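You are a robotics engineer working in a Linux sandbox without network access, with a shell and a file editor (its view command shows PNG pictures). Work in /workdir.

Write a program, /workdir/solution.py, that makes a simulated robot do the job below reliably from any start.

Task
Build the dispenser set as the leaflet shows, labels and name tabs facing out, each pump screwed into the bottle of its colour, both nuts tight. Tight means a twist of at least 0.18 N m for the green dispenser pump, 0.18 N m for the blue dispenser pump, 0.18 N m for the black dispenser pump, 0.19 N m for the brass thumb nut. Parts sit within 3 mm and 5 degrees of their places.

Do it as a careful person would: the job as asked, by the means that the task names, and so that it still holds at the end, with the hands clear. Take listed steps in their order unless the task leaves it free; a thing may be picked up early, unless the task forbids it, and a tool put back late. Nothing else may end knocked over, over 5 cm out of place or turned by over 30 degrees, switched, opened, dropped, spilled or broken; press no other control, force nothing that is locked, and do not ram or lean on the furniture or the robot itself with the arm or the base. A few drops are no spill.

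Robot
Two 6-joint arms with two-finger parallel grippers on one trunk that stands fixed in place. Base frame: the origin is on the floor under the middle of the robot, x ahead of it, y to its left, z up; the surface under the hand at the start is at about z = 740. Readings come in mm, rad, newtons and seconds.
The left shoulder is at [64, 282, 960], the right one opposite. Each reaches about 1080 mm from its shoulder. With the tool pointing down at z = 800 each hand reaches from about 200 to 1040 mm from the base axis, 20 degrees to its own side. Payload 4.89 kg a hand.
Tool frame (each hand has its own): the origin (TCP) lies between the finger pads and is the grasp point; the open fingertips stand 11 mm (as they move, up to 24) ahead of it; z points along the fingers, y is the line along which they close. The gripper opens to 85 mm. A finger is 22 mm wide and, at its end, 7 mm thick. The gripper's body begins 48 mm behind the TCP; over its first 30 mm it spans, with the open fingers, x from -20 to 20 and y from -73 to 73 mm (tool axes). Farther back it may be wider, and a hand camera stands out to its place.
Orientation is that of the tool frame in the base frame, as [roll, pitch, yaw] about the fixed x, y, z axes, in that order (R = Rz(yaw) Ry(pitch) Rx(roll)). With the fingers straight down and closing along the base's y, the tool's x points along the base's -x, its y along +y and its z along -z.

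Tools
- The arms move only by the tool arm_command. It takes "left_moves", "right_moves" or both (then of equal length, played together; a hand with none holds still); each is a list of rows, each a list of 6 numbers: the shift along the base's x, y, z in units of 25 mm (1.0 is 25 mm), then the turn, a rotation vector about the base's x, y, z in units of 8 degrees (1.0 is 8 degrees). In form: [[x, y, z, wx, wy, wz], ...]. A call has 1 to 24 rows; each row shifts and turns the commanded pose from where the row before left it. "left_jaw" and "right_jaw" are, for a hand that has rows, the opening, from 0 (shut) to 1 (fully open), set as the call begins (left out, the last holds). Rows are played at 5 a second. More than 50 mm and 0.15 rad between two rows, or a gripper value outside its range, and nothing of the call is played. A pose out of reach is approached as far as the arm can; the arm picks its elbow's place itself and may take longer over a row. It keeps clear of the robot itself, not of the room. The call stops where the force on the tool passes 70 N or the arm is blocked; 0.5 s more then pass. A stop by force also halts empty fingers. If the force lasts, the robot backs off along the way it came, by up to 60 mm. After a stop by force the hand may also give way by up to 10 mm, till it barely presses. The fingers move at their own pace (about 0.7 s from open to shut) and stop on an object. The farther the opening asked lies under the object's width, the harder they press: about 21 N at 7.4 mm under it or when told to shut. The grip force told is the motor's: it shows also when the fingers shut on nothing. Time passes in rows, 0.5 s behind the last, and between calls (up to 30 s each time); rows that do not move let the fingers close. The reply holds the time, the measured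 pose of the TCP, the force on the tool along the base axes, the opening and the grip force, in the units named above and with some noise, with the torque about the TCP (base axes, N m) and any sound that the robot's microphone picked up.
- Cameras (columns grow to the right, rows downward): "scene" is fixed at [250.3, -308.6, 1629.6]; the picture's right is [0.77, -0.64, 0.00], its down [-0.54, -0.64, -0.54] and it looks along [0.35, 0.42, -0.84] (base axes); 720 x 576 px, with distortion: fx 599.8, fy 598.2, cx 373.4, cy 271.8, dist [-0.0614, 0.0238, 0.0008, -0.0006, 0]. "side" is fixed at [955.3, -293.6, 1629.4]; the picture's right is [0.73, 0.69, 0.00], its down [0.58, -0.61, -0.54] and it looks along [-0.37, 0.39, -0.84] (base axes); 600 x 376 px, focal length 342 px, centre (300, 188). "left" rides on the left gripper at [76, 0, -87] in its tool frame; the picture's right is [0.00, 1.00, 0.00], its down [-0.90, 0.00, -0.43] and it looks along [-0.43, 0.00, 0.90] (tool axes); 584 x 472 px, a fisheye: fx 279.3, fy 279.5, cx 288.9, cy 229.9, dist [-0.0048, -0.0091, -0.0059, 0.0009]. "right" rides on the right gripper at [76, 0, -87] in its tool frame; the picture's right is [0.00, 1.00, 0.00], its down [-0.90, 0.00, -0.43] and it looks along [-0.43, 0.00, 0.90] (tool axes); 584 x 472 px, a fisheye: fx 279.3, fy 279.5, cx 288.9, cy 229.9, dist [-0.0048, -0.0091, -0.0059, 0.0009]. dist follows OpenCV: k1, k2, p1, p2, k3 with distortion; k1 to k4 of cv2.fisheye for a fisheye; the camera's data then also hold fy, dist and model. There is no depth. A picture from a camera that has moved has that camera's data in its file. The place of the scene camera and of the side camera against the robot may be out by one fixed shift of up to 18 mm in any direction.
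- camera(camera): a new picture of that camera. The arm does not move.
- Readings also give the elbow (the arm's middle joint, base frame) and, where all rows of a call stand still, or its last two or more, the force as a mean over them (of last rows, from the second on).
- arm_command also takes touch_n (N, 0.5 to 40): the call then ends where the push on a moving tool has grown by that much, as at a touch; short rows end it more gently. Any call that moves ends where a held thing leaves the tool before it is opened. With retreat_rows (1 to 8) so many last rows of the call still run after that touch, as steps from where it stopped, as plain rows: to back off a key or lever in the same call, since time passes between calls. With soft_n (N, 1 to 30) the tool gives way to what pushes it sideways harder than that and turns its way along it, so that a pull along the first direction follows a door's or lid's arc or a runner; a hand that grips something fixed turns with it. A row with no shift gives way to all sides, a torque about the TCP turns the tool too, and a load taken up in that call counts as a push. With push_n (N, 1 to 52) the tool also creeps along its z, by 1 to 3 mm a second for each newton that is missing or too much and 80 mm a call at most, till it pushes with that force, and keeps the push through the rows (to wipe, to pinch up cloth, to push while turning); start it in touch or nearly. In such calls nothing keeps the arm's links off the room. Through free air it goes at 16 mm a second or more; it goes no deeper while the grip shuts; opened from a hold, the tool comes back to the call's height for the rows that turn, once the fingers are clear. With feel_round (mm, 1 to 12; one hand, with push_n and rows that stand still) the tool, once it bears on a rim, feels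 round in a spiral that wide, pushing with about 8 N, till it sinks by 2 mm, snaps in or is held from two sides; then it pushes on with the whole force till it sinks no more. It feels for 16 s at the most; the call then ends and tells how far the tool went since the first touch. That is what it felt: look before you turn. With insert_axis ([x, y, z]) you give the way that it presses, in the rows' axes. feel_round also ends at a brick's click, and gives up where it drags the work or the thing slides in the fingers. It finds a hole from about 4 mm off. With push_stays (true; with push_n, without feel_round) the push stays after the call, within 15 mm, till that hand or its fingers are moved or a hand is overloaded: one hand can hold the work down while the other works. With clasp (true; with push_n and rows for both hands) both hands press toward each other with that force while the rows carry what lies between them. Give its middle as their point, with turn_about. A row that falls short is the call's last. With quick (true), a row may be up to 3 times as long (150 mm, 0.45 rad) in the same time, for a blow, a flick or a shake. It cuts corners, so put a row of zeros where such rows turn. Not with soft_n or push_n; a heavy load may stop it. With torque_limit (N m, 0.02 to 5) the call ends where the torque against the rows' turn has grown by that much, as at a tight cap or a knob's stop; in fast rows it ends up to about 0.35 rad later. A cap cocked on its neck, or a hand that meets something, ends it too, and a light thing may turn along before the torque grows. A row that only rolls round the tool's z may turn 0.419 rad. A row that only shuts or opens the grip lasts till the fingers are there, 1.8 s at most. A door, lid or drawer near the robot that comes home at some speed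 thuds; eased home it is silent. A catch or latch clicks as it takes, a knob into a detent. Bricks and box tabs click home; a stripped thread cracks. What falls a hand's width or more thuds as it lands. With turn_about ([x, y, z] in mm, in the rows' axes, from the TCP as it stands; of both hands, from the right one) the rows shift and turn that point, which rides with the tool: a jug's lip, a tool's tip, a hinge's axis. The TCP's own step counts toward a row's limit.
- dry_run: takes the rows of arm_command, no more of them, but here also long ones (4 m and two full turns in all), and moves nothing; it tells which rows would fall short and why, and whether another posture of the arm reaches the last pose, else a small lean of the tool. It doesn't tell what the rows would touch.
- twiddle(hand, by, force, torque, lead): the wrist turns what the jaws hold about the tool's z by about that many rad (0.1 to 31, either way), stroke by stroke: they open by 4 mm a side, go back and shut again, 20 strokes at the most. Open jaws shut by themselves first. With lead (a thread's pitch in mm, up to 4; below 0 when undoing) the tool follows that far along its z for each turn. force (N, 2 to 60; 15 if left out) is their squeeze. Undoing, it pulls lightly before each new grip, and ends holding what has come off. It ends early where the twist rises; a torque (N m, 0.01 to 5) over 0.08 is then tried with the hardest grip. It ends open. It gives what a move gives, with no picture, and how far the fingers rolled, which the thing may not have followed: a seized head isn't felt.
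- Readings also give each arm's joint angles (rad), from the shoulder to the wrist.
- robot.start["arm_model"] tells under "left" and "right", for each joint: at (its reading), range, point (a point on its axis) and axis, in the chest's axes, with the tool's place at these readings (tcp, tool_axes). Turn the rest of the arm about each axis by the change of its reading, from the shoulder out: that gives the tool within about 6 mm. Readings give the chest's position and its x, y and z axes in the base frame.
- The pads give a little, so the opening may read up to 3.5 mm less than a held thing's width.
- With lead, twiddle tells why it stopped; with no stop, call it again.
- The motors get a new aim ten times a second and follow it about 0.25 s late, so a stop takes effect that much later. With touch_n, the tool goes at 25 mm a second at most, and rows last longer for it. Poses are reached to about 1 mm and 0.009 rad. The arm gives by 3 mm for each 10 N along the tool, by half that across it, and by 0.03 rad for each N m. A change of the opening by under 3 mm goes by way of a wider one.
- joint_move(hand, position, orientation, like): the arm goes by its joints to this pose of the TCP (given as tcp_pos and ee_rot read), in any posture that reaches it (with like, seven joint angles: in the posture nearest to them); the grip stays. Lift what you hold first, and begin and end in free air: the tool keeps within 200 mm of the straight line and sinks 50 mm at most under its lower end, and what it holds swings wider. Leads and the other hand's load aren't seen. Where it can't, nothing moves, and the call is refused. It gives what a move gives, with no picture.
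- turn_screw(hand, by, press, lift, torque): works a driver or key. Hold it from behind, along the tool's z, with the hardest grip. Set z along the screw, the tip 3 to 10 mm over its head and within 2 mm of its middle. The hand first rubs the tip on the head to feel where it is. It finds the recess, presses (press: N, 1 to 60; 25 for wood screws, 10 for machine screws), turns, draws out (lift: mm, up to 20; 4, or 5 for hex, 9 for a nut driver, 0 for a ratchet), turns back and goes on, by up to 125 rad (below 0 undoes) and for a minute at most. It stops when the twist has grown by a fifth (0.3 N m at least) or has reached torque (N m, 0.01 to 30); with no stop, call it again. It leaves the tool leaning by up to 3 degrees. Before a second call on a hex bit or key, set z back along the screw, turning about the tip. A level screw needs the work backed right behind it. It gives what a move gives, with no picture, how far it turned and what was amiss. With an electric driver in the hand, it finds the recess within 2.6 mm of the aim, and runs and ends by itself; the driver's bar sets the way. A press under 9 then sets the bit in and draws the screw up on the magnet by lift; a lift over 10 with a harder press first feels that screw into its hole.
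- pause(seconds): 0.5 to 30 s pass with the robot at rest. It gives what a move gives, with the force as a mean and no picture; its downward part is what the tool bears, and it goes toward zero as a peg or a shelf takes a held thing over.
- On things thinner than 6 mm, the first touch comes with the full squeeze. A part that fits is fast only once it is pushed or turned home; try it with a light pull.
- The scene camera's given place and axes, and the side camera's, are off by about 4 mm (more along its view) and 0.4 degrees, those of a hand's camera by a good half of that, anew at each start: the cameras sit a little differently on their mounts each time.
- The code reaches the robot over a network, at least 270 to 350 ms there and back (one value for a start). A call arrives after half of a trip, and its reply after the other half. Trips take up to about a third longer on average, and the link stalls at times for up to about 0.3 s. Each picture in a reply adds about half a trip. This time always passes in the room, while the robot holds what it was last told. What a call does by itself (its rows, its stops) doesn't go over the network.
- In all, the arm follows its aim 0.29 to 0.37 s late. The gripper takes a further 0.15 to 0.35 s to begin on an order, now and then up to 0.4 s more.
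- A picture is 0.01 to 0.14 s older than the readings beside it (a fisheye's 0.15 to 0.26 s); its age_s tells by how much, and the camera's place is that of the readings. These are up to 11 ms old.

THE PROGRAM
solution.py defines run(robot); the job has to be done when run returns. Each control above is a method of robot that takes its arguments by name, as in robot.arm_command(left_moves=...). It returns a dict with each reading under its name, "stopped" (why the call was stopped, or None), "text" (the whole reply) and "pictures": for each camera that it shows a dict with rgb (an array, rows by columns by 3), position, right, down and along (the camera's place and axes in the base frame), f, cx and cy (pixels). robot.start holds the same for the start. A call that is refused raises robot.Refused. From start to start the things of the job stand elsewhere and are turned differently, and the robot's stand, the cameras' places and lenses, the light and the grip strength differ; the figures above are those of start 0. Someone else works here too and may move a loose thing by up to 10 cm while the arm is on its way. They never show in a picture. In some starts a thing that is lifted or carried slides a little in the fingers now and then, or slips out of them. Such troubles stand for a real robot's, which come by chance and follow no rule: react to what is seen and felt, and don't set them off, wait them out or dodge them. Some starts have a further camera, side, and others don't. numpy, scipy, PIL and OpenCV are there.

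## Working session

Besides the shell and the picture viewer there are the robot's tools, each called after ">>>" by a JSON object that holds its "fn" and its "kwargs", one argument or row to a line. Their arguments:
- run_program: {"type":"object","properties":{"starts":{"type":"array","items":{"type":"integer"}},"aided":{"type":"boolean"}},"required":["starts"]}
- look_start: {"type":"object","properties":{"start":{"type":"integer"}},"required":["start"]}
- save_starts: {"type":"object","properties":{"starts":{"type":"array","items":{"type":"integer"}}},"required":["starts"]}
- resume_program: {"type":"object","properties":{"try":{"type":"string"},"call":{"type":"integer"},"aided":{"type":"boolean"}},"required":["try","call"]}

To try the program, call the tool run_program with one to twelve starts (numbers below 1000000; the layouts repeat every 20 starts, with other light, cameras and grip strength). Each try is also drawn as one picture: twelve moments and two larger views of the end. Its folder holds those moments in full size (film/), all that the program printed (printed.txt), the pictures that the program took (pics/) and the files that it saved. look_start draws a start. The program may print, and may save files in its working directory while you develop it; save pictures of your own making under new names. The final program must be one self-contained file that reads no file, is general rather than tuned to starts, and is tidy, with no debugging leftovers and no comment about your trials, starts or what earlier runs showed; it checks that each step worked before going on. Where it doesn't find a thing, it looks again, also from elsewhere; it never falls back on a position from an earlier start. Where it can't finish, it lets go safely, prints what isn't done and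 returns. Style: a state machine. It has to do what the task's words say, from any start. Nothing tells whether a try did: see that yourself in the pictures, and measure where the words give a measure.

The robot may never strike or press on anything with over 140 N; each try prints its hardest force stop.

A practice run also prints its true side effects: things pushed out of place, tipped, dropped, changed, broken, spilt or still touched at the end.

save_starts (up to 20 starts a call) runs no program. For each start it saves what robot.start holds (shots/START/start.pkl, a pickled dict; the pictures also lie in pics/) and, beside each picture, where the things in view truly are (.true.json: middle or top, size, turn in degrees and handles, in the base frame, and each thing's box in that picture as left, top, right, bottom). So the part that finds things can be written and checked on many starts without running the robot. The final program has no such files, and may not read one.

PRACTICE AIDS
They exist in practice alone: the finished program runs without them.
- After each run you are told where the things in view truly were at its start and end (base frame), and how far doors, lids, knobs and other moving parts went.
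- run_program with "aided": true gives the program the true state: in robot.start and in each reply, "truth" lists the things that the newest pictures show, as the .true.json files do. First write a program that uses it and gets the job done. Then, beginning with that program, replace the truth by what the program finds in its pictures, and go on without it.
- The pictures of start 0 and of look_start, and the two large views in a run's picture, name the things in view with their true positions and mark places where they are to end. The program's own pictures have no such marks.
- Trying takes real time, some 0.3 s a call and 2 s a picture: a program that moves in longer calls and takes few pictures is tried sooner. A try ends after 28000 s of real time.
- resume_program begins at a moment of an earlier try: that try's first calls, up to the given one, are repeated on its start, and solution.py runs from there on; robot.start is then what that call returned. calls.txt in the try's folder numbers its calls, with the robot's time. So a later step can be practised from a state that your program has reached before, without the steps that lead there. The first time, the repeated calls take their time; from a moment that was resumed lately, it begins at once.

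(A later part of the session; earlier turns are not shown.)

View /workdir/runs/040_start856/film.png

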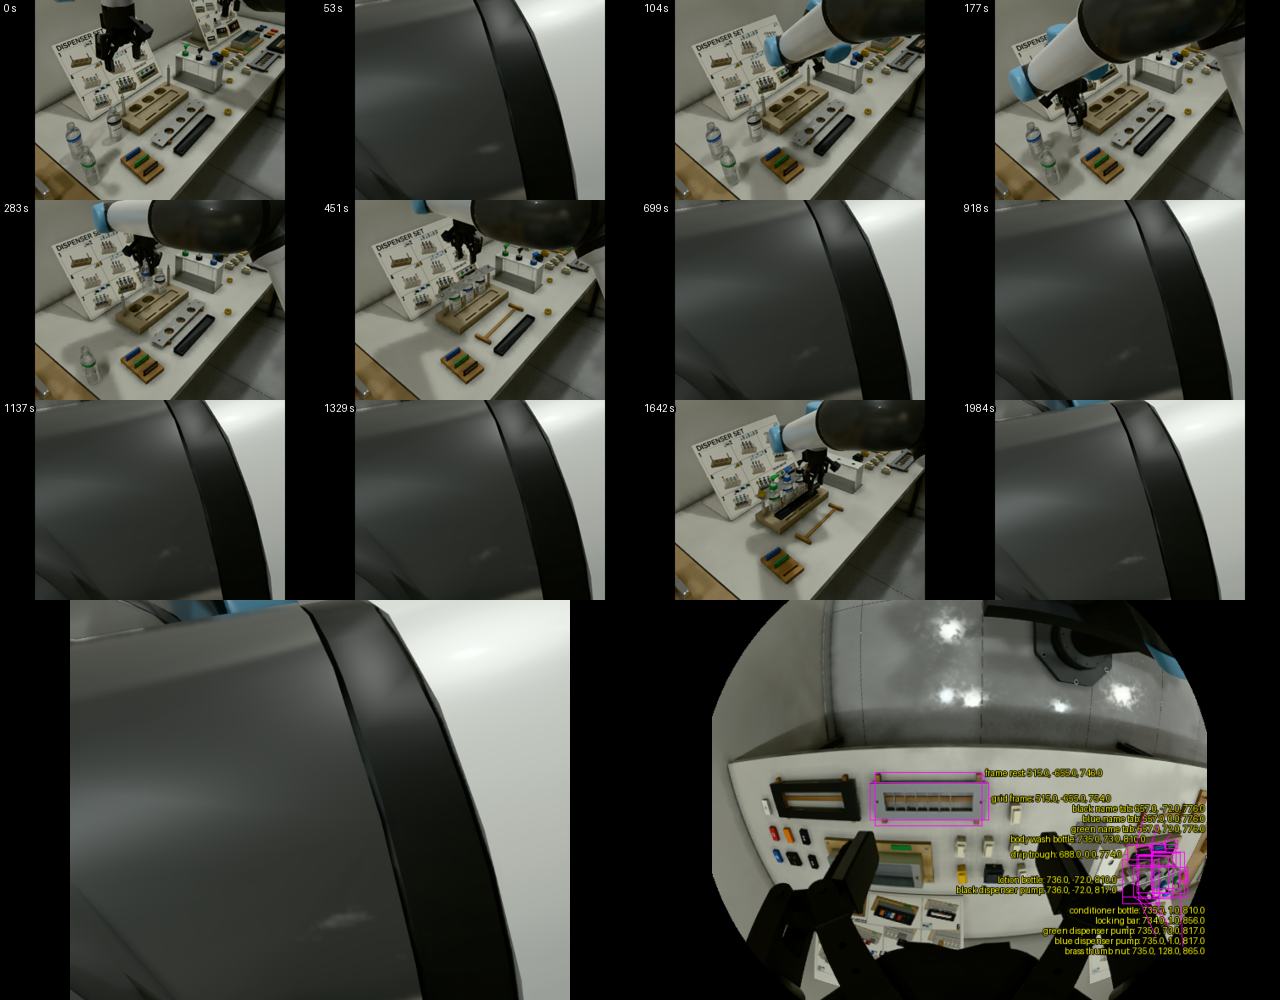

